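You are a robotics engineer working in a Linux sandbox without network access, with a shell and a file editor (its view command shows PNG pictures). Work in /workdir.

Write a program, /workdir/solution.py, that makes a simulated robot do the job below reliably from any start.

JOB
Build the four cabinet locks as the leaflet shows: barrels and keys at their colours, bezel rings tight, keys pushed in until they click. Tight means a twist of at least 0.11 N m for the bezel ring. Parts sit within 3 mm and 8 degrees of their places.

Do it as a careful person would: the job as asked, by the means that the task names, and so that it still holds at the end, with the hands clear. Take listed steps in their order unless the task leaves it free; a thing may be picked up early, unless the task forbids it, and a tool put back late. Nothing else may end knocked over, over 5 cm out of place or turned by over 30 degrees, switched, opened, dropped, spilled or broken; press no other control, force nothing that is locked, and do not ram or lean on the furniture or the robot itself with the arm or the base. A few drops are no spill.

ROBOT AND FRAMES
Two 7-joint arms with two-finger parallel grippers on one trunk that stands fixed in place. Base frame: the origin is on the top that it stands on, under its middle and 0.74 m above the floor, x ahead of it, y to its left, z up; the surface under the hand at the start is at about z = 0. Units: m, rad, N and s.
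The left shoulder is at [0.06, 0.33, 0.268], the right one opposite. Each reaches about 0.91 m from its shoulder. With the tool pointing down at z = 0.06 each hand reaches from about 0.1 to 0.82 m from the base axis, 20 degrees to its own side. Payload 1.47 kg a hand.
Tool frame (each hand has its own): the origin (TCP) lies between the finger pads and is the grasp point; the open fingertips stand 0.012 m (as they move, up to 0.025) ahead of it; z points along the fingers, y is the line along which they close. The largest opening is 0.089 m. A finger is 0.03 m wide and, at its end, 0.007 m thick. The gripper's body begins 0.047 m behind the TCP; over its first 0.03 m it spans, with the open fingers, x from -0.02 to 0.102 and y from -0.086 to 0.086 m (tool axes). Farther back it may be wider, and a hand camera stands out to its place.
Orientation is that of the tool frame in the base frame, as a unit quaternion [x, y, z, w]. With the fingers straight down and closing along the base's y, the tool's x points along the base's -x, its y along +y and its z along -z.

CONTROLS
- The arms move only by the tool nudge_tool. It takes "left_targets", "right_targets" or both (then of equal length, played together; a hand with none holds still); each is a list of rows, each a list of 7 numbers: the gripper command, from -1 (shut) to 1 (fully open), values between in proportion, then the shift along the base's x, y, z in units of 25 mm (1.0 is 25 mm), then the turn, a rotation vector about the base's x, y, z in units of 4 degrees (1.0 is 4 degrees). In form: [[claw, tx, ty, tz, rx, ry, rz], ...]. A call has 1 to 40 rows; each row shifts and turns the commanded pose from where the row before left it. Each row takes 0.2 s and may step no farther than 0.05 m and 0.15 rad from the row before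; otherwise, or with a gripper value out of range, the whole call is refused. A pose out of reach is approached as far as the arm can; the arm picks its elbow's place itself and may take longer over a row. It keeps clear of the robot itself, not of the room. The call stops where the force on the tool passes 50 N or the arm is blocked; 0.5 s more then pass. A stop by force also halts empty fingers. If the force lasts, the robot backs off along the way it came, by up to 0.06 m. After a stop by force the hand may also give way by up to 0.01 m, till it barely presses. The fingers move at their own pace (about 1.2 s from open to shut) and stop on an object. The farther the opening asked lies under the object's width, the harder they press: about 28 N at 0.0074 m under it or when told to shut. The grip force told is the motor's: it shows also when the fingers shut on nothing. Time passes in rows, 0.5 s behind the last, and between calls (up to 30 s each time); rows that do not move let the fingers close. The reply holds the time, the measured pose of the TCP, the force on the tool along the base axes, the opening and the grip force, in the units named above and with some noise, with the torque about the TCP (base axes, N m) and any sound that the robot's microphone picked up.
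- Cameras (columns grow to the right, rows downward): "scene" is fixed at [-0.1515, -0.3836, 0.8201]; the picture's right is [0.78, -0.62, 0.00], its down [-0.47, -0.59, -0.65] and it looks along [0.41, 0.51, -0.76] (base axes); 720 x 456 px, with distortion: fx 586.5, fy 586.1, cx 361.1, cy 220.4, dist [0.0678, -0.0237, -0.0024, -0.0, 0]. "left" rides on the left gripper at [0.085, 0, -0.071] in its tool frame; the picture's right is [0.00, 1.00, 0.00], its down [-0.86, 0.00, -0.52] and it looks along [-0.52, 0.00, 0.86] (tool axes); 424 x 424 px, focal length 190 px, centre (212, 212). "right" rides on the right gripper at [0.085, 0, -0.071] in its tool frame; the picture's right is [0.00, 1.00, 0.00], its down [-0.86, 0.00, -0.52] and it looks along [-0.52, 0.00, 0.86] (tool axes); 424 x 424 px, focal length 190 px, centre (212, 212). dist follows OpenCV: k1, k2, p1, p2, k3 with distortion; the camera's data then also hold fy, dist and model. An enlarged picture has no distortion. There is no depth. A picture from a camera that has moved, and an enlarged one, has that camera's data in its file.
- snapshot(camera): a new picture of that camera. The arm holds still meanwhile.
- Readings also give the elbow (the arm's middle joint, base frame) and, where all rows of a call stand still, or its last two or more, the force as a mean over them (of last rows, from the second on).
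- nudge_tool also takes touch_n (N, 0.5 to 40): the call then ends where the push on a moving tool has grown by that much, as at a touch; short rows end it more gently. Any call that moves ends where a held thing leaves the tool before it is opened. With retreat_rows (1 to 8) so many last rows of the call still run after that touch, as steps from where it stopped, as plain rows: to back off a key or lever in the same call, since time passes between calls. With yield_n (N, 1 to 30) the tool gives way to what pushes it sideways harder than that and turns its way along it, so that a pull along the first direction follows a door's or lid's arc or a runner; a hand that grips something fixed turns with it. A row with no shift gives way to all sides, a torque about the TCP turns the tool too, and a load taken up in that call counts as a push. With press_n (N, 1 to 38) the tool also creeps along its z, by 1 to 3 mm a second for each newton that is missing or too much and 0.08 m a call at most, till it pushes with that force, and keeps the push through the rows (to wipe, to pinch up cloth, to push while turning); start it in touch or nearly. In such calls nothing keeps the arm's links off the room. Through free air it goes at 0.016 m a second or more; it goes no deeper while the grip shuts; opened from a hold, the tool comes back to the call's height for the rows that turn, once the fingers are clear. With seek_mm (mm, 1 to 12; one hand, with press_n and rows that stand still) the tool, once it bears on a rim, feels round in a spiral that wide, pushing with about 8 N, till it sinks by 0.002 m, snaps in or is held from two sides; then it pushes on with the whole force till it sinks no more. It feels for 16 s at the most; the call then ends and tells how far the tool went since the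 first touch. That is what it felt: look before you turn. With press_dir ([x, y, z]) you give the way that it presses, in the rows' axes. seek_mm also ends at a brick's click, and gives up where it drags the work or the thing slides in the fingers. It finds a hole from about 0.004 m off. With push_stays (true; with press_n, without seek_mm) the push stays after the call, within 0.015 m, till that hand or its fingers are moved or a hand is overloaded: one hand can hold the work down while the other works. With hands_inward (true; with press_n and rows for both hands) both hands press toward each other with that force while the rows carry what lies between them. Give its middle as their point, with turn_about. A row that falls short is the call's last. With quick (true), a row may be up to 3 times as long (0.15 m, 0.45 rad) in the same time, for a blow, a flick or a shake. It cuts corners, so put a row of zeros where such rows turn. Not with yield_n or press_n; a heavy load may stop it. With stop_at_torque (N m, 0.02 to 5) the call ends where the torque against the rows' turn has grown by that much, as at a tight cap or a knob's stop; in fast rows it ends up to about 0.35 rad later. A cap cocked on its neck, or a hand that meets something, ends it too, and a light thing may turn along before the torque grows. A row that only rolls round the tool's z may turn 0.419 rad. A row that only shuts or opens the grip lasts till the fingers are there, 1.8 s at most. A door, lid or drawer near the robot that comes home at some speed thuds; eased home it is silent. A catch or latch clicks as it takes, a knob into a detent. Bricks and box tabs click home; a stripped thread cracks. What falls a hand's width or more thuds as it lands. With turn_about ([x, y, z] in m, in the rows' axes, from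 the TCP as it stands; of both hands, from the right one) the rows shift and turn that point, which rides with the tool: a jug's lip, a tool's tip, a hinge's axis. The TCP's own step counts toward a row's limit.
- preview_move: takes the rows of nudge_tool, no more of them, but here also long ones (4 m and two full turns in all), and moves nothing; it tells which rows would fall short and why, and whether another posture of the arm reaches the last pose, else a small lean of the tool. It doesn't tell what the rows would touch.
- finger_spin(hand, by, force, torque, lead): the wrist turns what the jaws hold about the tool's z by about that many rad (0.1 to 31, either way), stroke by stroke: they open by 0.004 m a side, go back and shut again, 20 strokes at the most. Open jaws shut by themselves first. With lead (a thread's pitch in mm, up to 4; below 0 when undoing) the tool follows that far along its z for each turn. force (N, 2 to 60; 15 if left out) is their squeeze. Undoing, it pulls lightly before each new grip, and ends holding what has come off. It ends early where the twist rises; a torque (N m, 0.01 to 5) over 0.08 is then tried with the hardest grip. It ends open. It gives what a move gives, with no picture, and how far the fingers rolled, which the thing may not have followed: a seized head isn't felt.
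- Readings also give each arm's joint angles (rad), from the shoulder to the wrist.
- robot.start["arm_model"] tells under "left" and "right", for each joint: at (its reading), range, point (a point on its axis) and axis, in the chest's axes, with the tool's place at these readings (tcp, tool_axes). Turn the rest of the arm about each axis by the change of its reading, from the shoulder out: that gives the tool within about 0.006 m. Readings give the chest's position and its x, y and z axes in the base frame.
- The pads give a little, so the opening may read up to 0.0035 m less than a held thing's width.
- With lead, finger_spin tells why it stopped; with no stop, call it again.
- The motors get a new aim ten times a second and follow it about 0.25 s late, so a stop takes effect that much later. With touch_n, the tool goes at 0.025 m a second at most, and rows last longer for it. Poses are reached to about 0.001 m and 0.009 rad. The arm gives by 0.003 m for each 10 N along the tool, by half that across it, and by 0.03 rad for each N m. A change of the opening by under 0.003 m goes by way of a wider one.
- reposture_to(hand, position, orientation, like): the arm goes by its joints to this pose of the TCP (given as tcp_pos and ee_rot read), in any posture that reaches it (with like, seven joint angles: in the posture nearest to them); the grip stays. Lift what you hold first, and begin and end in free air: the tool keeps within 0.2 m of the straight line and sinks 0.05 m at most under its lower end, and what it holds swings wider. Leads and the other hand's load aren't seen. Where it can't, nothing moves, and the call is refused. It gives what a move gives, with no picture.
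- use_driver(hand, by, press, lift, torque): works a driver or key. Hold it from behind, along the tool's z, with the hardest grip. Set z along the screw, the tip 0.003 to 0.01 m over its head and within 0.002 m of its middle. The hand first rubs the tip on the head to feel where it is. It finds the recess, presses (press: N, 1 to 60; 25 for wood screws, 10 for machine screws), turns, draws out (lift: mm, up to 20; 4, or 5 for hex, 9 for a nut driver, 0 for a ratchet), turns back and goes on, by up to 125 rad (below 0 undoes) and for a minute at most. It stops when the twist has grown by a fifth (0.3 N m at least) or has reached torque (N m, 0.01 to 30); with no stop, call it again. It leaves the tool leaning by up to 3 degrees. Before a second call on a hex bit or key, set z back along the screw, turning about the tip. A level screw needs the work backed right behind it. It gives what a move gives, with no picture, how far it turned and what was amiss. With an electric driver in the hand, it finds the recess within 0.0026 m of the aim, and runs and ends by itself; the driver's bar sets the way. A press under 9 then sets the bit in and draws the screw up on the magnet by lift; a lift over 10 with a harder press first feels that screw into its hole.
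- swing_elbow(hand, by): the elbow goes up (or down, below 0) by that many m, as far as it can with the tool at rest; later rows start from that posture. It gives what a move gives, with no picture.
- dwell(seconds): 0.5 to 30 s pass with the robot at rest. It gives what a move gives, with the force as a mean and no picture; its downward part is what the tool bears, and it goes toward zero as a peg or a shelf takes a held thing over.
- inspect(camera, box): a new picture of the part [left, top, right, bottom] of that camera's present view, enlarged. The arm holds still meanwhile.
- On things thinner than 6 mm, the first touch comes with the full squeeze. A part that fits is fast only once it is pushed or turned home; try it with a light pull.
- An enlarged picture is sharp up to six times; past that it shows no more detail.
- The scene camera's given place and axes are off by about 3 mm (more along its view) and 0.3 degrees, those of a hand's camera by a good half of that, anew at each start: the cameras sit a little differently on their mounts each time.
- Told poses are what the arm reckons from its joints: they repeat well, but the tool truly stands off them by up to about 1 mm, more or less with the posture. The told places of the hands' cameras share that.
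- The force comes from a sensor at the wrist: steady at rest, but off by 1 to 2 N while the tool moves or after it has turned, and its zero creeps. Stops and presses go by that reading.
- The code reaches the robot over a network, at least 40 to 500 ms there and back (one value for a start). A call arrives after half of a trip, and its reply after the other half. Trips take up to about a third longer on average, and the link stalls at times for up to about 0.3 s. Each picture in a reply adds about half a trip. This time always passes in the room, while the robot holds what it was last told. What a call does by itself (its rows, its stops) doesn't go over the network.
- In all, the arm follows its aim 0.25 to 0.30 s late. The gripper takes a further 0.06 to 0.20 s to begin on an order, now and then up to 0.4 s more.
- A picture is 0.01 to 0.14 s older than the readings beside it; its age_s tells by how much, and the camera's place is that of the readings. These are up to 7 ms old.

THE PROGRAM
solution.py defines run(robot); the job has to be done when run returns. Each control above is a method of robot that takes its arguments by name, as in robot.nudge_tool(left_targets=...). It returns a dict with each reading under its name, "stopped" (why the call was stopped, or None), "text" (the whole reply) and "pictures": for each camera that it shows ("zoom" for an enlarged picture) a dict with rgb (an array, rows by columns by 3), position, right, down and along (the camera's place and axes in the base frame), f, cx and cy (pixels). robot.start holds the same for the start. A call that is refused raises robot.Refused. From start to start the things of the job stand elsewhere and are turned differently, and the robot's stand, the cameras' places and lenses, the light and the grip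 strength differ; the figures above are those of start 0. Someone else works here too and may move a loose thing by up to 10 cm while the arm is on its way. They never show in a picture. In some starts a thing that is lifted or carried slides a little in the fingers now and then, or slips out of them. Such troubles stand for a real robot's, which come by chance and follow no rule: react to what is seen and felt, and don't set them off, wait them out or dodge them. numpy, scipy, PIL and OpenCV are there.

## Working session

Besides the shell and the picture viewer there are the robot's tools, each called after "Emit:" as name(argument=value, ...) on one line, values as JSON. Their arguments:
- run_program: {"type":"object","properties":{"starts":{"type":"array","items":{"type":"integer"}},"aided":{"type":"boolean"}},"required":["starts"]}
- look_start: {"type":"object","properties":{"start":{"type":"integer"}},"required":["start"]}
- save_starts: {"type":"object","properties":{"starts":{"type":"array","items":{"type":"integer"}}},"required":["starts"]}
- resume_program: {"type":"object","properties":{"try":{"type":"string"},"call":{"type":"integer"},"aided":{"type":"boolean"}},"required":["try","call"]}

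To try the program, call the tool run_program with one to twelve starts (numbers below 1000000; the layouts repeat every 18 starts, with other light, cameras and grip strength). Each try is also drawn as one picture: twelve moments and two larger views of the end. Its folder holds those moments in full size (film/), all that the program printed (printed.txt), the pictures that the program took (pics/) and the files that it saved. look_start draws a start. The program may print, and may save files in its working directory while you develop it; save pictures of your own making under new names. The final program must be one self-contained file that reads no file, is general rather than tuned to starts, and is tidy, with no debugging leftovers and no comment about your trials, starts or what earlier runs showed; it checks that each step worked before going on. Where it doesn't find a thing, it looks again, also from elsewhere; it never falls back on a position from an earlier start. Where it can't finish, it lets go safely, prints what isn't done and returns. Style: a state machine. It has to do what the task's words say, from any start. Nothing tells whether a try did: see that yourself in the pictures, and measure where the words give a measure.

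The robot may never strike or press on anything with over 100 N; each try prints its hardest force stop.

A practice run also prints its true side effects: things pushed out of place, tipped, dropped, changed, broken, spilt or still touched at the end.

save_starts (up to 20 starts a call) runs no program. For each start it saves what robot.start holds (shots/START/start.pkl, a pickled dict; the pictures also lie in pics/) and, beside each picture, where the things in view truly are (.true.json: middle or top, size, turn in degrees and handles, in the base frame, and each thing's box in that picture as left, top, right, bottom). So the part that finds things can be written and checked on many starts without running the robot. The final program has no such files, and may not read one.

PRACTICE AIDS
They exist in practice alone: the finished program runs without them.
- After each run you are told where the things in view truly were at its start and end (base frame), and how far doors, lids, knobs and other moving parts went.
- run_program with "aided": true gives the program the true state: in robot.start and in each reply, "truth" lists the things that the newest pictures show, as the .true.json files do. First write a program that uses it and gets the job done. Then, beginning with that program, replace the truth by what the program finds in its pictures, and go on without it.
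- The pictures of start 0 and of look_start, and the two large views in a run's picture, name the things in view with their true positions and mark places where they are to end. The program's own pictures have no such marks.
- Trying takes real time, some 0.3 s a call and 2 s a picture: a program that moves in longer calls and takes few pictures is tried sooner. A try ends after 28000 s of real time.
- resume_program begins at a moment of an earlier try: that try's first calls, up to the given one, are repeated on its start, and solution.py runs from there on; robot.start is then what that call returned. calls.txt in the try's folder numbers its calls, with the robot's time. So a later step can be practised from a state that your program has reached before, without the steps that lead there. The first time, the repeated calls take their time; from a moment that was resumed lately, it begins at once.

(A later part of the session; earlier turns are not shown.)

```bash
cd /workdir; cat src/80_scout.py src/85_grasps.py
```

```text
# ---------------------------------------------------------------------------- looking around

TILES = [(x, y) for y in (-0.315, -0.105, 0.105, 0.315) for x in (0.09, 0.29, 0.49)]
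WIDER_TILES = [(x, y) for y in (-0.6, -0.42, -0.21, 0, 0.21, 0.42) for x in (0, 0.19, 0.39, 0.58)]


class Scout:
    """Takes the cameras around and keeps track of where things are."""

    def __init__(self, hands):
        self.hands, self.room = hands, Room(hands)
        self.fixture, self.colours = None, None
        self.parts, self.fixed, self.first_views = [], [], []

    def refresh(self, *without):
        """Brings the room's map up to date, leaving out some parts."""
        self.room.furnish([piece for part in self.parts + self.fixed if part not in without for piece in part.pieces()])

    def finder(self, views):
        known = [(part.kind.shape, part.pose) for part in self.parts + self.fixed]
        return Finder(views, self.room, [(WHOLE_FIXTURE, self.fixture)] + known)

    def photo_from(self, hands, poses, costs, point, field, opening):
        """A view of the point from the best of these tool poses that a hand can reach, or None."""
        poses, hand = np.array(poses), hands[0]
        sight = np.linspace(at(hand.mount), carry(inv(poses[0]), point), 12)[:8]
        points = tool_points(hand, opening)
        costs = np.where(self.room.headroom(poses, points, 10) > 0.015, costs, np.inf)
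        reached = self.room.reach(self.room.options(hands, poses[:, None], costs, np.r_[points, sight]), poses[:, None])
        if reached and abs(reached[0].width - opening) > 0.02:
            reached[0].set_opening(opening)
        return reached and reached[0].photo(point, field)

    def overview(self, spot):
        """A view of the bench around a spot from high above, with the fingers out of the picture."""
        point, poses, costs = np.r_[spot[:2], 0], [], []
        inward = (HUB - point) / max(norm(HUB - point), 0.25)
        for lean, roll in itertools.product((0.06, 0.13, 0.22), range(0, 360, 30)):
            way = unit(0.4 * Z + lean * inward)
            poses.append(pointed(shift(point + 0.41 * way) @ tool_turn(roll), -way) @ inv(self.hands[0].mount))
            costs.append(15 * lean + 1.5 * (roll % 90 > 0))
        return self.photo_from(self.hands, poses, costs, point, 0.3, FULL_OPENING)

    def overviews(self, spots):
        views = [view for view in map(self.overview, spots) if view]
        for hand in self.hands:
            hand.set_opening(min(hand.opening, SLIM_OPENING))
        return views

    def close_look(self, point, unlike=(), hands=None, yaw=None, distance=0.1, field=0.08):
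        """A view of a point from near by: from another side than those views, or with that yaw of the tool."""
        poses, costs = [], []
        for way, pitch in itertools.product(range(0, 360, 20), (0, -20, -40, -55, 15)):
            poses.append(shift(point) @ tool_turn(way, pitch) @ shift(-distance * Z))
            sight = at(poses[-1] @ self.hands[0].mount) - point
            costs.append(abs(pitch) / 10 + (0 if yaw is None else abs((way - yaw + 180) % 360 - 180) / 20)
                         + sum(max(0, 35 - angle(sight, view.eye - point)) / 3 for view in unlike))
        return self.photo_from(hands or self.hands, poses, costs, point, field, SLIM_OPENING)

    def map_bench(self, views):
        """Finds the fixture, the boards and the leaflet; False if the fixture does not show."""
        self.first_views, self.fixture = views, find_fixture(views)
        self.colours = None if self.fixture is None else mark_colours(views, self.fixture)
        if not self.colours:
            return False
        for piece in find_boards(views) + [carry(self.fixture, piece) for piece in FIXTURE.pieces()]:
            stamp(self.room.floor, piece)
        x, y, _ = at(self.fixture)
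        self.room.walls = [np.array([[0, -1, 0, -y - 0.595]]), np.array([[-1, 0, 0, -x - 0.45]]),
                           np.array([[0, 1, 0, y - 0.62], [0, 0, 1, LEAFLET_HEIGHT]])]
        leaflet = find_leaflet(views)
        self.room.leaflet = leaflet_planes(shift((x + 0.17) * X), 2) if leaflet is None else leaflet_planes(leaflet)
        self.refresh()
        return True

    def calibrate(self, earlier):
        """Measures each camera's seat and colour cast on the fixture, and corrects the earlier views."""
        found = []
        plate = carry(self.fixture, np.array(list(itertools.product((-12, 0, 12, 22), (-56, 0, 56), [10]))) * MM)
        for hand in sorted(self.hands, key=lambda hand: -abs(hand.posture - hand.rest).max()):
            views = [self.close_look(at(self.fixture) + 0.016 * Z, (), [hand], hand.arm.side * yaw, distance, field)
                     for distance, field, yaws in ((0.2, 0.24, (20, 140, 260)), (0.1, 0.13, (260, 140, 20)))
                     for yaw in yaws]
            views = [view for view in views if view]
            if not views:
                raise Mishap(f"the {hand.name} camera could not be brought over the fixture")
            skew, fixture = calibrate(views, self.fixture)
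            hand.mount, hand.grey = hand.mount @ skew, np.median([view.tones(plate) for view in views], (0, 1))
            found.append(fixture)
            for view in earlier:
                if view.owner is hand:
                    view.camera, view.grey = view.camera @ skew, hand.grey
        self.fixture = levelled(np.mean(found, axis=0))

    def sightings(self, views, sorts, group, least):
        """What may be parts of these sorts in views from above, the likeliest first."""
        finders = [self.finder([view]) for view in views if sorts]
        return likeliest(part for finder in finders for spot in finder.busy_spots()
                         for part in finder.candidates(sorts, spot, group) if part.score > least)

    def changes(self, views, sorts):
        """Parts of these sorts wherever views from above show something that the first ones did not."""
        found = [Part(*sort, shift(spot), change(view, self.first_views, spot)) for view in views if sorts
                 for spot in self.finder([view]).busy_spots() if view.shows(spot, 25) for sort in sorts]
        return likeliest(part for part in found if part.score > 0.25)

    def find_cups(self, views):
        for cup in self.sightings(views, [(CUPS, None)], 0, 0.5):
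            if height_at(self.room.floor, at(cup.pose)) > 0 and not cup.among(self.fixed):
                self.fixed.append(Part(CUPS, None, shift(at(cup.pose))))
        self.refresh()

    def identify(self, views, point, missing):
        """The new part that the views show near the point, or None.  Only missing ones may have fallen."""
        finder, found = self.finder(views), []
        for group, sorts in enumerate((SORTS, missing, missing)):
            found = likeliest(found + [part for part in finder.candidates(sorts, point, group, 3 if group else 1)
                                       if not self.known(part) and (len(views) < 2 or self.borne(part))])
            if found and found[0].score > found[0].kind.sure:
                break
        return found[0] if found else None

    def examine(self, point, wanted):
        """Looks at a spot from two sides, in doubt from three, and notes the part that is there, if any."""
        views = []
        for least in (0.3, 0.36, 0.42):
            views += filter(None, [self.close_look(point, views)])
            part = views and self.identify(views, point, self.missing(wanted))
            if not part or part.score < least - {KEYS: 0.12, BARRELS: 0.06}.get(part.kind, 0):
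                return
            if len(views) > 1 and part.score > part.kind.sure:
                break
            point = at(part.pose) if part.score > 0.4 else (point + at(part.pose)) / 2
        self.note(part)

    def verify(self, part):
        """A part as it shows from two sides near its supposed pose, in doubt from others; also those views."""
        views, found = [], []
        for _ in range(4):
            views += filter(None, [self.close_look(at(part.pose), views)])
            if len(views) > 1:
                found.append((Finder(views[-2:]).locate(*part.sort, part.pose), views[-2:]))
                if found[-1][0].score > 0.55:
                    break
        if not found:
            raise Mishap(f"no camera can be brought over the {part}")
        return max(found, key=lambda seen: seen[0].score)

    def known(self, part):
        """Whether the part is one that is noted already, loose or built in."""
        return part.among(self.parts + [thing for thing in self.fixed if str(thing) == str(part)])

    def borne(self, part):
        """Whether the part rests on something, and neither floats nor sinks into the bench."""
        return -0.006 < part.level() < height_at(self.room.heights[-2], at(part.pose)) + 0.006

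    def note(self, part):
        """Adds a loose part; one that is on a level surface is set exactly on it."""
        axis, flat = part.pose[:3, 2], part.kind is KEYS and abs(part.pose[2, 1]) > 0.975
        if part.kind is not KEYS or flat:
            lean = 90 if flat and abs(tilt(part.pose) - 90) < 5 else tilt(part.pose)
            part.pose = shift(at(part.pose)) @ turn(Z, heading(axis)) @ turn(Y, lean) @ turn(Z, 90 * flat)
        standing = tilt(part.pose) < 5 or tilt(part.pose) > 175
        if standing:
            part.pose = pointed(part.pose, Z * np.sign(axis[2]))
        under = height_at(self.room.floor, at(part.pose) if standing else carry(part.pose, part.kind.points))
        if under.min() == under.max() and abs(part.level() - under.max()) < 3 * MM:
            part.pose = shift((under.max() - part.level()) * Z) @ part.pose
        if part.kind is KEYS and tilt(part.pose) < 5 and part.level() < 0.014 and not part.among(self.fixed):
            self.fixed.append(Part(HOLDERS, None, part.pose))
        if part.kind is HOUSINGS:
            self.fixed = [thing for thing in self.fixed if thing.kind is not CUPS or not part.among([thing])]
        self.parts.append(part)
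        self.refresh()

    def forget(self, part):
        self.parts = [other for other in self.parts if other is not part]
        self.refresh()

    def missing(self, wanted):
        return list(collections.Counter(wanted) - collections.Counter(part.sort for part in self.parts))

    def hunt(self, views, wanted):
        """Examines what may be a wanted part in these views; gives whether all are now known."""
        standing, fallen, faint = (functools.partial(self.sightings, group=group, least=least)
                                   for group, least in ((0, 0.45), (1, 0.33), (0, 0.25)))
        for leads in (standing, self.changes, fallen, faint):
            tried = []
            for part in leads(views, self.missing(wanted)):
                if sum(not other.among(self.parts) for other in tried) >= 3 + len(views) / 2:
                    break
                if part.sort in self.missing(wanted) and not (self.known(part) or part.among(tried)):
                    tried.append(part)
                    self.examine(at(part.pose), wanted)
        return not self.missing(wanted)


# ---------------------------------------------------------------------------- grasps

AROUND = range(0, 360, 15)
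PITCHES = [*range(-150, 151, 15), -22, -8, 8, 22]
PLAY = 0.009
TIP_CORNERS = np.array([[-0.015, 0, TIP, 1], [0.015, 0, TIP, 1]])

# A way to hold a part: the tool's turns about its axis, and in mm the width between the pads,
# the height of the held spot on the axis and how far that should lie behind the fingertips.
Grip = collections.namedtuple("Grip", "spins width height depth cost")
GRIPS = {HOUSINGS: [Grip(AROUND, 21, 16, 14, 0), Grip(AROUND, 28, -1.5, 8, 5)],
         BARRELS: [Grip(AROUND, 14.4, 14.7, 10, 0), Grip(AROUND, 12.8, 0, 8, 5)],
         RINGS: [Grip(AROUND, 28.6, 4.5, 8, 0), Grip(AROUND, 28.6, -4.5, 8, 3)],
         KEYS: [Grip((0, 180), 6.2, 7, 14, 0), Grip((90, 270), 23.2, 0, 8, 6), Grip((90, 270), 7, -29.5, 3, 12)]}


def pad_spots(grip):
    """Where on the pads the part may be held, as (cost, point in the tool frame), the best first."""
    spots = [(0.2 * abs(depth - grip.depth) + 0.1 * abs(side) + 0.3 * max(0, 5 - min(depth, 15 - abs(side))) ** 2,
              np.array([side * MM, 0, TIP - depth * MM]))
             for side in (0, -6, 6, -10, 10, -13.5, 13.5) for depth in (1.2, 2, 3, 5, 6.5, 8, 10, 14)]
    return sorted(spots, key=lambda spot: spot[0])


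def pitch_of(held):
    """How far the tool leans, camera down, when the part that it holds like that is upright."""
    return np.degrees(np.arctan2(-held[..., 0, 2], -held[..., 2, 2]))


def grasps(room, part, pitches):
    """For each way of turning the tool, its best pose on the part; also the widths and costs."""
    tools, widths, costs = [], [], []
    points = np.concatenate(part.pieces())
    for grip in GRIPS[part.kind]:
        width = grip.width * MM
        fingers, body = finger_points(width, width + PLAY), body_points(width + PLAY)
        turns = np.array([part.pose @ shift(grip.height * MM * Z) @ tool_turn(spin, pitch)
                          for spin in grip.spins for pitch in pitches])
        turns = turns[tilt(turns) > 118]
        best, cost = turns.copy(), np.full(len(turns), np.inf)
        for spot_cost, spot in pad_spots(grip):
            index = np.flatnonzero(cost > spot_cost)
            poses = turns[index] @ shift(-spot)
            x, y, z = np.moveaxis((points - at(poses)[:, None]) @ poses[:, :3, :3], 2, 0)
            clear = ~((abs(y) > width / 2 + 0.5 * MM) & (abs(x) < 0.017) & (z < TIP + 2 * MM)).any(1)
            clear &= room.off_columns(shift(part.kind.lift * Z) @ poses, fingers)
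            index, poses = index[clear], poses[clear]
            past_foot = ((inv(part.pose) @ poses)[:, 2] @ TIP_CORNERS.T).min(1) < part.kind.foot
            total = spot_cost + room.crowding(poses, fingers, body) + 5 * past_foot
            better = total < cost[index]
            best[index[better]], cost[index[better]] = poses[better], total[better]
        tools.append(best)
        widths.append(np.full(len(best), width))
        pitch = pitch_of(inv(best) @ part.pose)
        costs.append(cost + grip.cost + (180 - tilt(best)) / 20 + 5 * abs(best[:, 2, 1])
                     + abs(pitch) / 18 + 3 * (pitch > 35) + 3 * (abs(pitch) > 65) + 9 * (abs(pitch) > 125))
    return np.concatenate(tools), np.concatenate(widths), np.concatenate(costs)


def approach(tools, clearance=0.03):
    """The way to each tool pose: a pose from which the camera sees the spot, one straight above, itself."""
    hover, near = tools.copy(), tools.copy()
    near[..., 2, 3] += clearance
    hover[..., :3, 3] += (max(clearance, 0.03) + 0.04) * (Z - tools[..., :3, 2] * [1, 1, 0])
    return np.stack([hover, near, tools], -3)


def ways_down(pose, spins=AROUND):
    """For each of the tool's turns against an upright pose, the approach that brings the fingertips down to it."""
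    return approach(np.array([pose @ shift(TIP * Z) @ tool_turn(spin) for spin in spins]))


def drags(room, part):
    """Chains of tool poses that set the shut fingertips on a part and draw it into the open; also their costs."""
    points, chains, costs = np.concatenate(part.pieces()), [], []
    top = np.r_[at(part.pose)[:2], points[:, 2].max()]
    around = raised(np.r_[circle(0.015), circle(0.025), circle(0.035)] + top[:2], part.level())
    starts = np.array([shift(spot) @ tool_turn(spin, pitch) @ shift([-0.015 * np.sign(pitch), 0, -TIP])
                       for spot in top + np.outer([-6 * MM, 6 * MM], part.pose[:3, 2] * [1, 1, 0])
                       for spin in AROUND[::2] for pitch in (0, -5, 5, -25, 25)])
    fingers, body = finger_points(0, 0), body_points(0)
    for way in raised(circle(0.008)[::2], 0):
        cost = np.sqrt(180 - tilt(starts)) + room.crowding(starts, fingers, body)
        for move in np.outer(range(1, 16), way):
            ends = shift(move) @ starts
            rubbing, cramped = (np.mean(height_at(room.heights[0], spots + move) > spots[:, 2] + 3 * MM)
                                for spots in (points, around))
            cost = cost + 0.15 + 60 * rubbing + 0.1 * room.crowding(ends, fingers, body)
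            chains.append(np.concatenate([approach(starts), ends[:, None]], 1))
            costs.append(cost + 60 * cramped + 0.08 / norm(move) + 20 * norm(top + move - HUB))
    return np.concatenate(chains), np.concatenate(costs)


def shortfall(room, tools, span):
    """How far above these poses the tool has to stop, so that its fingers can open."""
    return np.maximum(0, 1.5 * MM - room.headroom(tools, finger_points(span, span + PLAY), 1))


def release_costs(room, tools, span, slack):
    """A cost for letting go at each of these tool poses, or at most slack above it."""
    short, tools = shortfall(room, tools, span), tools.copy()
    tools[:, 2, 3] += short
    return (room.crowding(tools, finger_points(span, span + PLAY), body_points(span + PLAY))
            + np.where(short > slack, np.inf, short / 0.01))


def free_spots(room, near):
    """Some spots on the bare bench, in easy reach, with room for the fingers all round."""
    spots = raised(np.array(list(itertools.product(np.arange(0.17, 0.46, 0.02), np.arange(-0.4, 0.41, 0.02)))), 0)
    heights = room.heights[MARGINS.index(10)]
    free = (height_at(heights, spots[:, None] + raised(circle(0.014), 0)) == 0).all(1)
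    free &= (height_at(heights, spots[:, None] + raised(circle(0.026), 0)) < 0.012).all(1)
    free &= (spots @ room.leaflet[:, :3].T - room.leaflet[:, 3]).max(1) > 0.05
    for hand in room.hands:
        free &= norm((spots - hand.arm.shoulder)[:, :2], axis=1) > 0.27
    chosen = []
    for spot in sorted(spots[free], key=lambda spot: norm(spot - HUB) + 0.5 * norm(spot - near)):
        if all(norm(spot - other) > 0.05 for other in chosen):
            chosen.append(spot)
    return chosen[:10]


def retake_costs(room, places):
    """A cost for laying a part down where no hand can come at its top from low down, to stand it up."""
    costs, hands, points = np.zeros(len(places)), room.hands, body_points(SLIM_OPENING)
    for lean in (45, 60):
        tools = np.array([shift(at(place)) @ tool_turn(heading(place[:3, 2]), -lean) @ shift(-TIP_CORNERS[0, :3])
                          for place in places])
        crowding = room.crowding(tools, finger_points(0, SLIM_OPENING), points)
        good = [index for _, index, _ in room.options(hands, approach(tools), crowding, points)]
        costs += 4 * ~np.isin(range(len(places)), good)
    return costs


def by_edges(hand):
    """Whether the hand holds a key by the edges of its bow, between which it swings easily."""
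    return hand.load.kind is KEYS and hand.span > 0.02


def measure_load(hand):
    """Looks at how the part sits in the fingers; gives whether its turn about its axis is known."""
    part, guess, axes = hand.load, hand.pose @ hand.held, hand.pose[:3, :3]
    view, shape = hand.photo(carry(guess, Z * (part.kind.foot + part.kind.top) / 2), 0.07), part.kind.shape
    hand.check_load()
    lean = 2 if part.kind is BARRELS or by_edges(hand) else 0.5
    pads = carry(hand.pose, (TIP - 0.006) * Z)
    ray = np.r_[unit(view.eye - pads), 0, 0, 0]
    visible_drops = (0, 3, 6, 9) if angle(Z, ray[:3]) > 17 else (0,)
    options = [(0, fit(view, shape, guess, doubt((0.8, 0.5, 0.3), (lean, 1, 1), axes)))]
    for drop, swing in itertools.product(visible_drops, (0, -10, 10)):
        start = shift(-drop * MM * Z) @ turned_about(guess, pads, axes[:, 1], swing)
        loose = doubt((1.5, 0.5, 2), (lean, 5 if swing else 0.7, 1), axes) + np.outer(ray, ray) / (0.3 * MM) ** 2
        rough = fit(view.coarse(pads, 0.35 * MM), shape, start, loose, (2.2, 1.6, 1.2))
        options.append((0.18 if swing else 0.08, fit(view, shape, start, loose, (0.8, 0.5), rough)))
    pose = max(options, key=lambda option: support(view, shape, option[1]) - option[0])[1]
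    slant = angle(pose[:3, 2], view.eye - at(pose))
    if part.kind is HOUSINGS and 25 < slant < 70 or part.kind is BARRELS and slant < 70:
        share, spun = fit_spin(view, HOUSING_FOOT if part.kind is HOUSINGS else SLOT, pose, 0.5)
        if share > hand.turn_score:
            pose, hand.turn_score = pose @ turn(Z, heading((inv(pose) @ spun)[:3, 0])), share
    hand.held = inv(hand.pose) @ pose
    return part.kind is KEYS or hand.turn_score > 0.3


def sight(hand, part, reach):
    """Where the hand's camera, from its present pose, sees a part whose height is known; also the view."""
    view, shape = hand.photo(at(part.pose), 0.08), part.kind.shape
    firmness = doubt((4, 4, 0.1), (0.3, 0.3, 3))
    rough = slide(view.coarse(at(part.pose)), shape, part.pose, reach, part.colour, part.kind.paint)
    poses = [fit(view, shape, start, firmness) for start in (part.pose, rough)]
    seen = [Finder([view]).rate(*part.sort, [pose]) for pose in poses]
    return max(seen, key=lambda part: part.score), view
```

```bash
cd /workdir; sed -n 1,270p src/90_job.py
```

```text
# ---------------------------------------------------------------------------- the job

THREAD_PITCH, TIGHT_TORQUE, GENTLE_TORQUE = 1 * MM, 0.17, 0.08
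SKEW_TOLERANCE = 4
TRIES_PER_STEP = 8

# A step of the leaflet.  Heights of the part's origin: where it is set down and where it ends.
# entry: how far above its seat it meets the lock; slack: how far above it it may be let go;
# force: the push (N) with which it is set in; built: its kind once it is in.
Step = collections.namedtuple("Step", "kind seat end entry slack force built")
STEPS = (Step(HOUSINGS, 0.0275, 0.0275, 0.012, 0.005, 12, SEATED_HOUSINGS),
         Step(BARRELS, 0.032, 0.0323, 0.0303, 0.019, 4, SEATED_BARRELS),
         Step(RINGS, 0.0485, 0.045, 0.007, 0.002, 4, RINGS),
         Step(KEYS, 0.064, 0.064, 0.027, 0.016, 13, SEATED_KEYS))


class Lock:
    """One nest of the fixture and what has been built in it.

    pending: the height of a part that is in the lock but has not passed its check, else None;
    fast: whether that part has been tightened or has clicked, where it has to;
    skew: how far the barrel's slot, or the key in it, is turned from where the leaflet has it.
    """

    def __init__(self, colour, base):
        self.colour, self.base = colour, base
        self.stack = [Part(NESTS, None, base @ shift(NEST.origin * MM * Z))]
        self.pending, self.fast, self.skew = None, False, 0.0
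        self.failures, self.trouble = 0, None

    done = property(lambda self: len(self.stack) - 1)
    step = property(lambda self: STEPS[self.done])
    open = property(lambda self: self.done < len(STEPS) and self.failures < TRIES_PER_STEP)

    def fail(self, trouble, weight=1.0):
        self.failures, self.trouble = self.failures + weight, trouble

    def expect(self):
        """Notes that its next part may be in it from now on."""
        self.pending, self.fast = self.step.seat, self.step.kind in (HOUSINGS, BARRELS)

    def needs(self):
        """The sorts of the parts that it still lacks, in their order."""
        return [(step.kind, None if step.kind.paint is None else self.colour) for step in STEPS[self.done:]]

    def place(self, height):
        """The pose of its next part at that height."""
        return self.base @ shift(height * Z)

    def note_skew(self, pose):
        self.skew = half_turn(heading((inv(self.base) @ pose)[:3, 0]))

    def read_slot(self, views, point):
        """Notes how the views show the slot near that point to be turned; gives its place."""
        guess = moved_to(self.base, np.r_[point[:2], STEPS[1].end])
        slot = max((fit_spin(view, SLOT, guess, 0.8) for view in views), key=lambda found: found[0])[1]
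        self.note_skew(slot)
        return at(slot)

    def seat(self):
        """The pose in which its next part has to be set down."""
        return self.place(self.step.seat) @ turn(Z, self.skew if self.step.kind is KEYS else 0)

    def contains(self, part):
        """Whether the part is its next one and stands in it; the farther out, the more it may lean."""
        step = self.step
        error = inv(self.place(step.seat)) @ part.pose
        out = max(error[2, 3], 0)
        return (part.kind in (step.kind, step.built) and part.colour == self.needs()[0][1] and out < step.entry - 3 * MM
                and norm(at(error)[:2]) < 4 * MM + out and tilt(error) < 10 + 1.2 * out / MM)

    def hindered_by(self, part):
        """Whether a loose part stands where the fingers go when they set in the next one."""
        points = carry(inv(self.base), np.concatenate(part.pieces()))
        top = self.stack[-1].pose[2, 3] + self.stack[-1].kind.top
        return ((norm(points[:, :2], axis=1) < 0.033) & (points[:, 2] > top + 3 * MM)).any()


class State(enum.Enum):
    SURVEY = enum.auto()
    CHOOSE = enum.auto()
    SEARCH = enum.auto()
    PICK = enum.auto()
    DRAG = enum.auto()
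    SET_ASIDE = enum.auto()
    CARRY = enum.auto()
    INSERT = enum.auto()
    STRAIGHTEN = enum.auto()
    TIGHTEN = enum.auto()
    PRESS_HOME = enum.auto()
    CHECK = enum.auto()
    RECOVER = enum.auto()
    FINISH = enum.auto()
    DONE = enum.auto()


class Job:
    """The state machine.  Each state is the method of its name, which returns the next state."""

    def __init__(self, robot):
        self.robot = robot
        self.hands = [Hand(robot, name) for name in HANDS]
        self.scout = Scout(self.hands)
        self.room = self.scout.room
        self.locks, self.tried = [], []
        self.hand, self.lock, self.part, self.last_seen = self.hands[0], None, None, HUB
        self.mishaps = 0

    def run(self):
        state = State.SURVEY
        while state is not State.DONE:
            try:
                state = getattr(self, state.name.lower())()
            except (Mishap, self.robot.Refused) as trouble:
                state = self.after(trouble)

    def after(self, trouble):
        """Counts a mishap, a hard knock many times over; gives the state that follows it."""
        self.mishaps += 20 if "passed its limit" in str(trouble) else 1
        if self.lock:
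            self.lock.fail(str(trouble))
        return State.RECOVER if self.mishaps < (60 if self.locks else 3) else State.FINISH

    # States

    def survey(self):
        """Maps the bench, calibrates the cameras and finds the parts."""
        scout = self.scout
        views = scout.overviews(TILES)
        if not scout.map_bench(views):
            views += scout.overviews(WIDER_TILES)
            if not scout.map_bench(views):
                raise Mishap("the fixture was not found")
        scout.calibrate(views)
        self.locks = [Lock(colour, scout.fixture @ shift(y * MM * Y)) for colour, y in zip(scout.colours, NEST_ROW)]
        scout.find_cups(views)
        scout.hunt(views, self.wanted())
        return State.CHOOSE

    def choose(self):
        """Takes the next step in the leaflet's order and the part for it, or a part that is in its way."""
        locks = [lock for lock in self.locks if lock.open]
        if not locks:
            return State.FINISH
        parts = self.scout.parts
        self.lock = lock = min(locks, key=lambda lock: (
            not lock.pending, lock.done, lock.failures > 2, any(map(lock.hindered_by, parts))))
        for part in filter(lock.contains, parts):
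            self.scout.forget(part)
            lock.expect()
        if lock.pending:
            return State.CHECK
        fitting = [part for part in parts if part.sort == lock.needs()[0]]
        if not fitting:
            return State.SEARCH
        self.part = min(list(filter(lock.hindered_by, parts)) or fitting,
                        key=lambda part: min(norm(at(part.pose) - at(other.base)) for other in self.locks))
        return State.PICK

    def search(self):
        """Looks for missing parts: where one was last seen, then over ever more of the bench."""
        scout = self.scout
        for spots in ([self.last_seen], TILES, WIDER_TILES):
            if not scout.missing(self.wanted()) or scout.hunt(scout.overviews(spots), self.wanted()):
                return State.CHOOSE
        if not any(part.sort == self.lock.needs()[0] for part in scout.parts):
            self.lock.fail(f"the {self.lock.step.kind.name} was not found", TRIES_PER_STEP / 2)
        return State.CHOOSE

    def pick(self):
        """Comes over the part, sees that it is still there, grips it and lifts it."""
        part = self.part
        self.last_seen = at(part.pose)
        try:
            grasp, width = self.reach_grasp(part)
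        except OutOfReach:
            return State.DRAG
        hand = self.hand
        self.tried.append(grasp)
        hand.set_opening(width + PLAY)
        seen = sight(hand, part, 0.004)[0]
        if seen.score < (0.55 if tilt(part.pose) < 5 else 0.4) * part.score:
            raise Mishap(f"the {part} is not where it was")
        grasp = seen.pose @ inv(part.pose) @ grasp
        hover, near, _ = approach(grasp, part.kind.lift)
        hand.move(near)
        if hand.feel(grasp, 4, SHORT_STRIDE) > 3 * MM:
            raise Mishap(f"the fingers met something above the {part}")
        if hand.stopped:
            hand.move(shift(1.5 * MM * Z) @ hand.aim)
        hand.set_opening(0)
        hand.span, hand.held = width, inv(hand.pose) @ seen.pose
        hand.held[1, 3] = 0
        if not hand.holds():
            raise Mishap(f"the fingers missed the {part}")
        hand.load, hand.turn_score = part, 0.0
        self.scout.forget(part)
        hand.move(near, hover)
        self.tried.pop()
        return State.CARRY if part.sort == self.lock.needs()[0] else State.SET_ASIDE

    def drag(self):
        """Draws a part that no hand can grip to where there is more room, lightly, under the shut fingertips."""
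        part = self.part
        if part.among(self.scout.fixed):
            raise OutOfReach(f"no hand can reach the {part}")
        self.scout.refresh(part)
        chains, costs = drags(self.room, part)
        self.scout.refresh()
        index = self.reach(self.hands, chains, costs + self.shunned(chains[:, 3]), PLAY, f"the {part}")
        hand, (hover, near, start, end) = self.hand, chains[index]
        move = shift(at(end) - at(start))
        self.tried.append(end)
        hand.set_opening(0)
        hand.move(near)
        if hand.feel(shift(-3 * MM * Z) @ start, 3, MM) > 6 * MM:
            raise Mishap(f"the fingers met something above the {part}")
        hand.move(shift(-MM * Z) @ hand.aim)
        hand.glide(move @ hand.aim, SHORT_STRIDE, touch_n=12)
        hand.move(shift(0.025 * Z) @ hand.aim, move @ hover)
        self.last_seen = at(move @ part.pose)
        self.lock.fail(f"no hand can grip the {part}", 0.5)
        return State.RECOVER

    def set_aside(self):
        """Stands the held part on a free spot, else lays it there, so that it can be taken with a better grasp."""
        hand = self.hand
        measure_load(hand)
        for lean in (0, 90, 180):
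            chain = self.bring(*self.ways_aside(hand.load, hand.held, hand.span, lean))
            if chain is not None:
                break
        else:
            raise Mishap(f"the {hand.load} cannot be brought to a free spot")
        hover, near, goal = chain
        self.tried.append(goal)
        hand.move(near)
        if hand.feel(shift(-3 * MM * Z) @ goal, 3) > 0.014 and hand.load.kind is not KEYS:
            raise Mishap("the free spot was taken")
        if not lean:
            self.tried.pop()
        self.release(hover)
        self.lock.fail("its part could not be brought into place", 0.5)
        self.scout.examine(self.last_seen, self.wanted())
        return State.SEARCH

    def carry(self):
        """Brings the held part over its lock, turned as it has to go in."""
        hand = self.hand
        turn_known = measure_load(hand)
        return State.SET_ASIDE if self.bring(*self.ways_in(hand.held, hand.span, turn_known)) is None else State.INSERT

    def insert(self):
        """Lines the held part up with the lock as the camera sees both, and feels it in."""
        hand, lock, step = self.hand, self.lock, self.lock.step
        measure_load(hand)
        seat, upright = self.sight_seat(), pointed(hand.aim @ hand.held, Z)
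        twist = half_turn(heading(seat[:3, 0]) - heading(upright[:3, 0]))
        if step.kind is not RINGS and abs(twist) < 30:
            upright = upright @ turn(Z, twist)
        seat = moved_to(upright, at(seat))
        short = shortfall(self.room, (seat @ inv(hand.held))[None], hand.span)[0]
        lock.expect()
        for x, y, spin in PROBES[step.kind]:
            goal = seat @ shift([x * MM, y * MM, 0]) @ turn(Z, spin) @ inv(hand.held)
            above = shift((step.entry + 4 * MM) * Z) @ goal
            hand.move(above)
            hand.feel(shift((short or -3 * MM) * Z) @ goal, 3 if by_edges(hand) else step.force)
            hand.check_load()
            if hand.pose[2, 3] - goal[2, 3] < step.slack + MM:
```

```bash
cd /workdir; sed -n 271,540p src/90_job.py
```

```text
                break
            hand.move(above)
        else:
            raise Mishap(f"the {hand.load} did not go in")
        lock.fast |= step.kind is KEYS and "snap" in hand.text
        self.release(approach(goal, step.entry + 0.02)[0])
        return State.TIGHTEN if step.kind is RINGS else State.CHECK

    def straighten(self):
        """Turns the barrel straight, gently: by its cap or, once the key is in, by the key."""
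        lock, step = self.lock, self.lock.step
        height, opening = (-0.002, 0.016) if step.kind is KEYS else (0.0142, 0.018)
        half = turn(Z, lock.skew / 2)
        part = Part(step.built, lock.needs()[0][1], lock.place(step.end) @ half @ half)
        hover, near, grasp = self.come_over(part, shift(height * Z) @ inv(half), opening)
        hand = self.hand
        hand.move(near @ inv(half))
        if hand.feel(shift(-3 * MM * Z) @ grasp @ inv(half), 3, MM) > 5 * MM:
            raise Mishap(f"the fingers met something above the {part}")
        hand.move(shift(1.2 * MM * Z) @ hand.aim)
        hand.set_opening(0)
        hand.glide(hand.aim @ half @ half, SHORT_STRIDE, stop_at_torque=GENTLE_TORQUE)
        self.release(hover @ half)
        return State.CHECK

    def tighten(self):
        """Screws the ring down until it is tight; one that got tight too early is first backed off."""
        lock = self.lock
        hover, near, grasp = self.come_over(Part(RINGS, None, lock.place(lock.pending)), shift(-0.0035 * Z), 0.0376)
        hand = self.hand
        hand.move(near)
        if hand.feel(grasp, 4, SHORT_STRIDE) > 2 * MM:
            raise Mishap("the fingers met something above the bezel ring")
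        if lock.fast:
            hand.screw(-1, THREAD_PITCH)
        lock.fast = any(hand.screw(4.9, THREAD_PITCH, torque=TIGHT_TORQUE) for _ in range(2))
        hand.move(moved_to(hand.aim, at(hover)))
        return State.CHECK

    def press_home(self):
        """Pushes the part in the lock home with the shut fingertips; a key, which may lean, is held by its edges."""
        lock, step = self.lock, self.lock.step
        height, spins, opening = step.kind.top + 3 * MM, AROUND, SLIM_OPENING
        if step.kind is KEYS:
            height, spins, opening = -3 * MM, (90 + lock.skew, 270 + lock.skew), 0.064
        chains = ways_down(lock.place(lock.pending + height), spins)
        hover, near, start = chains[self.reach(self.hands, chains, np.zeros(len(chains)), opening, "the lock")]
        hand = self.hand
        hand.set_opening(opening)
        hand.move(near)
        if hand.feel(start, 4, SHORT_STRIDE) > 4 * MM:
            raise Mishap(f"the fingers met something above the {step.kind.name}")
        hand.set_opening(0)
        hand.feel(shift((step.end - lock.pending - 8 * MM) * Z) @ start, step.force)
        lock.fast |= bool(hand.stopped) or "snap" in hand.text
        self.release(hover)
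        return State.CHECK

    def check(self):
        """Looks from two sides at whether the part sits as it should, and has it mended if not."""
        lock, step = self.lock, self.lock.step
        place = lock.place(step.end)
        seen, views = self.scout.verify(Part(step.built, lock.needs()[0][1], place))
        if seen.score < 0.42 or not lock.contains(seen):
            lock.pending, self.last_seen = None, at(place)
            raise Mishap(f"the {seen} does not sit in its place")
        if step.kind in (BARRELS, RINGS):
            lock.read_slot(views, at(seen.pose))
        elif step.kind is KEYS:
            lock.note_skew(seen.pose)
        lock.pending, remedy = seen.pose[2, 3], None
        if lock.pending - place[2, 3] > 2.4 * MM or not lock.fast:
            remedy = State.TIGHTEN if step.kind is RINGS else State.PRESS_HOME
        elif step.kind in (BARRELS, KEYS) and abs(lock.skew) > SKEW_TOLERANCE + lock.failures / 2:
            remedy = State.STRAIGHTEN
        if remedy:
            lock.fail(f"the {seen} is in, but not as it should be")
            return remedy if lock.open else State.CHOOSE
        lock.stack.append(Part(*seen.sort, place))
        lock.pending, lock.failures = None, 0
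        self.scout.fixed.append(lock.stack[-1])
        self.scout.refresh()
        return State.CHOOSE

    def recover(self):
        """Backs off after a mishap; goes on with the part if it is still held, else looks for it."""
        hand, lock = self.hand, self.lock
        if hand.load and not hand.holds():
            hand.load, self.last_seen = None, carry(hand.pose, TIP * Z) * [1, 1, 0] + 0.02 * Z
            if norm(self.last_seen - at(lock.base)) < 0.04:
                lock.expect()
        if lock and lock.failures > TRIES_PER_STEP + 1:
            self.put_down()
        if not hand.load and not hand.opening:
            hand.set_opening(hand.width + PLAY)
        for low in self.hands:
            if low.pose[2, 3] < 0.14:
                low.glide(moved_to(low.aim, at(low.aim) * [1, 1, 0] + 0.15 * Z), touch_n=15)
        if hand.load:
            if not lock.open or hand.load.sort != lock.needs()[0]:
                return State.SET_ASIDE
            lock.pending = None
            return State.CARRY if int(lock.failures) % 2 or hand.load.kind is KEYS else State.SET_ASIDE
        if not lock or lock.pending:
            return State.CHOOSE if self.locks else State.SURVEY
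        self.scout.forget(self.part)
        self.scout.examine(self.last_seen, self.wanted())
        return State.SEARCH

    def finish(self):
        """Lets go, takes the hands back to where they began and tells what is not done."""
        try:
            self.put_down()
            for hand in self.hands:
                self.room.park(hand)
            for hand in self.hands:
                self.room.travel(hand, *hand.home)
        except (Mishap, self.robot.Refused) as trouble:
            print(f"The hands could not be taken back: {trouble}")
        if not self.locks:
            print("Not done: no lock is built, as the fixture could not be surveyed.")
        for lock in self.locks:
            if lock.needs():
                lacking = ", ".join(kind.name for kind, _ in lock.needs())
                print(f"Not done: the {lock.colour} lock lacks its {lacking} ({lock.trouble or 'not begun'}).")
        return State.DONE

    # What the states share

    def wanted(self):
        return [sort for lock in self.locks if lock.open for sort in lock.needs()]

    def shunned(self, tools):
        """A cost for tool poses like those at which something has gone wrong before."""
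        return sum(4.0 * ((norm(at(tools) - at(tried), axis=1) < 0.02) & (angle(tools[:, :3, 0], tried[:3, 0]) < 40))
                   for tried in self.tried)

    def reach(self, hands, chains, costs, opening, what, preferred=None):
        """Brings one of the hands to the start of one of the chains of poses; gives its number."""
        options = functools.partial(self.room.options, hands, chains, costs, tool_points(hands[0], opening))
        reached = preferred and self.room.reach((option for option in options() if preferred(*option)), chains)
        reached = reached or self.room.reach(options(), chains)
        if not reached:
            raise OutOfReach(f"no hand can reach {what}")
        self.hand = reached[0]
        return reached[1]

    def bring(self, chains, costs):
        """Takes the hand with its load to the start of one of the chains of poses; gives that chain, or None."""
        hand, room = self.hand, self.room
        reached = room.reach(room.options([hand], chains, costs, tool_points(hand, hand.span + PLAY)), chains)
        return reached and chains[reached[1]]

    def reach_grasp(self, part):
        """Brings a hand over a grasp, if possible one from which the part can be stood up.

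        Gives the grasp's pose and width.
        """
        room, opening = self.room, GRIPS[part.kind][0].width * MM + PLAY
        self.scout.refresh(part)
        tools, widths, costs = grasps(room, part, [0])
        costs = np.where(costs + self.shunned(tools) < 6, costs, np.inf)
        if not any(room.options(self.hands, approach(tools), costs, tool_points(self.hand, opening))):
            tools, widths, costs = grasps(room, part, PITCHES)
        self.scout.refresh()
        helds, verdicts = inv(tools) @ part.pose, {}

        def stands(hand, index, _):
            held, span = helds[index], widths[index]
            grasp = (hand, span, round(pitch_of(held)), *at(held).round(3))
            if grasp not in verdicts:
                points = tool_points(hand, span + PLAY)
                ways = [self.ways_in(held, span, part.kind is KEYS)] if part.sort == self.lock.needs()[0] else []
                ways += [self.ways_aside(part, held, span)] if part.kind is not KEYS or not ways else []
                verdicts[grasp] = any(any(room.options([hand], *way, points)) for way in ways)
            return verdicts[grasp]

        chains = approach(tools, part.kind.lift)
        index = self.reach(self.hands, chains, costs + self.shunned(tools), opening, f"the {part}", stands)
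        return tools[index], widths[index]

    def ways_in(self, held, span, turn_known):
        """Chains of tool poses that set a part held like that into the lock, and their costs."""
        step = self.lock.step
        tools = np.array([self.lock.seat() @ turn(Z, spin) @ inv(held) for spin in AROUND])
        astray = {HOUSINGS: np.inf, BARRELS: 8, RINGS: 0, KEYS: np.inf}[step.kind]
        costs = np.where(turn_known & (np.array(AROUND) % 180 == 0), 0, astray)
        return approach(tools, step.entry + 0.006), costs + release_costs(self.room, tools, span, step.slack)

    def ways_aside(self, part, held, span, lean=0):
        """Chains of tool poses that set a part down, leaning that far, and their costs."""
        room, pitch = self.room, pitch_of(held)
        if part.kind is KEYS and not lean:
            places = [thing.pose @ turn(Z, spin) for thing in self.scout.fixed for spin in (0, 180)
                      if thing.kind is HOLDERS and not thing.among(self.scout.parts)]
        else:
            rest = turn(Y, np.copysign(lean, pitch)) @ pointed(tool_turn(0, pitch) @ held, Z)
            places = [shift(spot + part.kind.depth(rest) * Z) @ turn(Z, spin) @ moved_to(rest, np.zeros(3))
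                      for spot in free_spots(room, at(part.pose)) for spin in AROUND[::2]]
        tools = np.reshape(places, (-1, 4, 4)) @ inv(held)
        costs = release_costs(room, tools, span, (20 if lean else 2) * MM) + self.shunned(tools)
        return approach(tools), costs + (retake_costs(room, places) if lean and places else 0)

    def sight_seat(self):
        """The pose in which the next part has to be set down, as the hand's camera sees the lock.

        If the lock keeps looking wrong, its last part has to be checked again.
        """
        lock = self.lock
        below, view = sight(self.hand, lock.stack[-1], 0.004)
        if below.score < 0.3:
            if lock.done and lock.failures > 1:
                self.scout.fixed.remove(lock.stack.pop())
                lock.pending, lock.fast = lock.step.end, True
            raise Mishap(f"the {lock.colour} lock does not look as it was left")
        middle = lock.read_slot([view], at(below.pose)) if lock.step.kind is KEYS else at(below.pose)
        return moved_to(lock.seat(), np.r_[middle[:2], lock.step.seat])

    def come_over(self, part, grip, opening):
        """Brings a hand straight over the part that stands in the lock, and looks at it.

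        Gives the chain of tool poses that takes the fingertips to grip, a pose in the part's frame.
        """
        chains = ways_down(part.pose @ grip, GRIPS[self.lock.step.kind][0].spins)
        index = self.reach(self.hands, chains, np.zeros(len(chains)), opening, f"the {part}",
                           lambda hand, index, posture: abs(posture[6]) < 1.2)
        self.hand.set_opening(max(opening, SLIM_OPENING))
        seen = sight(self.hand, part, 0.003)[0]
        offset = at(seen.pose) - at(part.pose)
        if seen.score < 0.4 or norm(offset) > 0.004:
            raise Mishap(f"the {part} does not sit in its place")
        self.hand.set_opening(opening)
        return shift(offset) @ chains[index]

    def put_down(self):
        """Lowers what the hand holds, if anything, until it rests, and lets go."""
        hand = self.hand
        if hand.load:
            hand.feel(moved_to(hand.aim, at(hand.aim) * [1, 1, 0]), 3, SHORT_STRIDE)
            self.release(shift(0.1 * Z) @ hand.aim)

    def release(self, hover):
        """Lets go of the held part and backs off, first straight up."""
        hand = self.hand
        if hand.load:
            hand.load, self.last_seen = None, at(hand.pose @ hand.held)
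        hand.set_opening(hand.width + PLAY)
        hand.move(shift(0.025 * Z) @ hand.aim, hover)


# Where a part is tried in turn if it does not go in: x and y in mm, and its turn in degrees.
CROSS = [(0, 0, 0), (1.3, 0, 0), (-1.3, 0, 0), (0, 1.3, 0), (0, -1.3, 0)]
TWISTS = [(0, 0, spin) for spin in (-6, 6, -12, 12, -20, 20)]
PROBES = {HOUSINGS: CROSS[:1] + TWISTS[:2] + CROSS[1:3] + TWISTS[2:4] + CROSS[3:] + TWISTS[4:],
          BARRELS: CROSS, RINGS: CROSS,
          KEYS: [(x, y, 0) for y in (0, 1.3, -1.3) for x in (0, 2.5, -2.5)]}


def run(robot):
    Job(robot).run()
```

```bash
cd /workdir; cat dev/trace.py; cat dev/ed.py; cat /tmp/a.txt
```

```text
# ---- development tracing (not part of the final program)
import pickle as _pk, time as _tm, traceback as _tb, resource as _rs
def run(robot):
    t0=_tm.time(); out=open('trace.txt','w'); meta=[]; tag=['']; clock=[0.0]
    def L(*a): print(f'{_tm.time()-t0:5.0f} {clock[0]:5.0f}',*a,file=out,flush=True)
    globals()['L']=L
    mm=lambda v:(np.asarray(v)*1000).round(1).tolist()
    P=lambda p:f'{mm(at(p))} tilt {tilt(p):.1f} yaw {heading(p[:3,0]):.1f}'
    last=globals()['LAST']={}; ncall=[0]; globals()['TAG']=tag
    class Proxy:
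        Refused=robot.Refused; start=robot.start
        def __getattr__(s,n):
            def f(**k):
                ncall[0]+=1
                try: r=getattr(robot,n)(**k)
                except robot.Refused as e: L('  REFUSED',n,str(e)[:200]); raise
                last['r']=r; clock[0]=r.get('time_s',clock[0]); t=r.get('text','')
                if r.get('stopped') or 'heard' in t: L('  !',ncall[0],n,r.get('stopped'),t[t.find('heard'):][:60].split('\n')[0] if 'heard' in t else '')
                if n=='finger_spin': L('  spin',' | '.join(x for x in t.split('\n') if not x.startswith(('left_','right_','chest','time'))),r[k['hand']+'_joint angles'][6],r[k['hand']+'_tcp_pos'])
                return r
            return f
    def wrap(owner,name,after):
        f=owner[name] if isinstance(owner,dict) else getattr(owner,name)
        def g(*a,**k):
            r=f(*a,**k); after(r,*a,**k); return r
        owner.__setitem__(name,g) if isinstance(owner,dict) else setattr(owner,name,g)
    def ph(v,h,point,field):
        meta.append(dict(n=ncall[0],tag=tag[0],hand=h.name,cam=v.camera,told=camera_pose(last['r']['pictures']['zoom']),f=v.focal,c=v.centre,screens=v.screens,grey=h.grey,pose=h.pose,aim=h.aim,point=point,held=h.held,load=h.load and str(h.load),truth=last['r'].get('truth'),jpg=cv2.imencode('.png',v.rgb)[1] if tag[0]!='survey' or field<.1 else cv2.imencode('.jpg',v.rgb,[1,98])[1]))
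        _pk.dump(meta.pop(),pics); pics.flush()
    pics=open('views.pkl','wb'); G=globals()
    wrap(Hand,'photo',ph)
    wrap(Hand,'feel',lambda r,h,t,f,*a:L(f'  feel #{ncall[0]} left {r*1000:.1f} off',mm(at(h.pose)-at(t))[:2],'F',h.force.round(1).tolist(),'w',mm(h.width)))
    wrap(Hand,'move',lambda r,h,*t:norm(at(h.pose)-at(h.aim))>.0012 and L('  landed off',mm(at(h.pose)-at(h.aim))))
    wrap(Hand,'set_opening',lambda r,h,o:o==0 and L('  shut',mm(h.width),'F',h.force.round(1).tolist()))
    wrap(Hand,'reposture',lambda r,h,p,q:abs(h.posture-q).max()>.4 and L('  posture off',q.round(2),h.posture.round(2)))
    wrap(Scout,'note',lambda r,s,p:L(f'  note #{ncall[0]}',p,P(p.pose),f'{p.score:.2f}'))
    wrap(Scout,'examine',lambda r,s,p,w:L(f'  examined #{ncall[0]}',mm(p)))
    wrap(Scout,'calibrate',lambda r,s,e:L('  fixture',P(s.fixture),s.colours))
    wrap(G,'sight',lambda r,h,p,reach:L(f'  sight #{ncall[0]}',p,mm(at(r[0].pose)-at(p.pose)),f'{r[0].score:.2f}'))
    wrap(G,'fit_spin',lambda r,v,s,p,pl:L(f'  fit_spin {r[0]:.2f} yaw {half_turn(heading(r[1][:3,0])):.1f}'))
    wrap(Job,'reach_grasp',lambda r,j,p:L('  grasp',j.hand.name,P(r[0]),'held',P(inv(r[0])@p.pose),'q',j.hand.posture.round(2).tolist()))
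    def mis(r,j,t):
        L('MISHAP',t)
        if j.mishaps>=G.get('MAXMIS',8): raise RuntimeError('too many mishaps')
    wrap(Job,'after',mis)
    wrap(Finder,'locate',lambda r,f,k,c,p:tag[0]=='check' and L(f'  check #{ncall[0]}',r,P(inv(p)@r.pose),f'{r.score:.2f}'))
    ml=G['measure_load']
    def ml2(h):
        b=h.held; r=ml(h); L(f'  load #{ncall[0]}',mm(at(h.held)-at(b)),f'swing {angle(b[:3,2],h.held[:3,2]):.1f}',r); return r
    G['measure_load']=ml2
    for st in State:
        n=st.name.lower()
        if n=='done': continue
        def mk(n,f):
            def g(j):
                tag[0]=n
                if n!='choose': L(n.upper(),f'#{ncall[0]}',j.lock and j.lock.colour,j.part)
                return f(j)
            return g
        setattr(Job,n,mk(n,getattr(Job,n)))
    job=Job(Proxy())
    if 'EXPERIMENT' in G: G['EXPERIMENT'](job,L)
    try:
        job.run()
    except Exception:
        L(_tb.format_exc()); print('CRASH')
    L('END mishaps',job.mishaps,'cpu',round(_tm.process_time()),'MB',_rs.getrusage(0).ru_maxrss//1024,[l.done for l in job.locks])
import glob
def edit(p,*pairs):
    p=glob.glob('/workdir/src/'+p+'*')[0] if p[0].isdigit() else '/workdir/'+p; s=open(p).read()
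    for pr in pairs:
        if len(pr)==2:
            assert pr[0] in s,(p,pr[0]); s=s.replace(*pr)
        else:
            a=s.index(pr[0]); b=s.index(pr[1],a); s=s[:a]+pr[2]+s[b:]
    open(p,'w').write(s)
0 L15 True
1 L8 True
2 L15 True
3 L14 True
4 L13 True
5 L12 True
```

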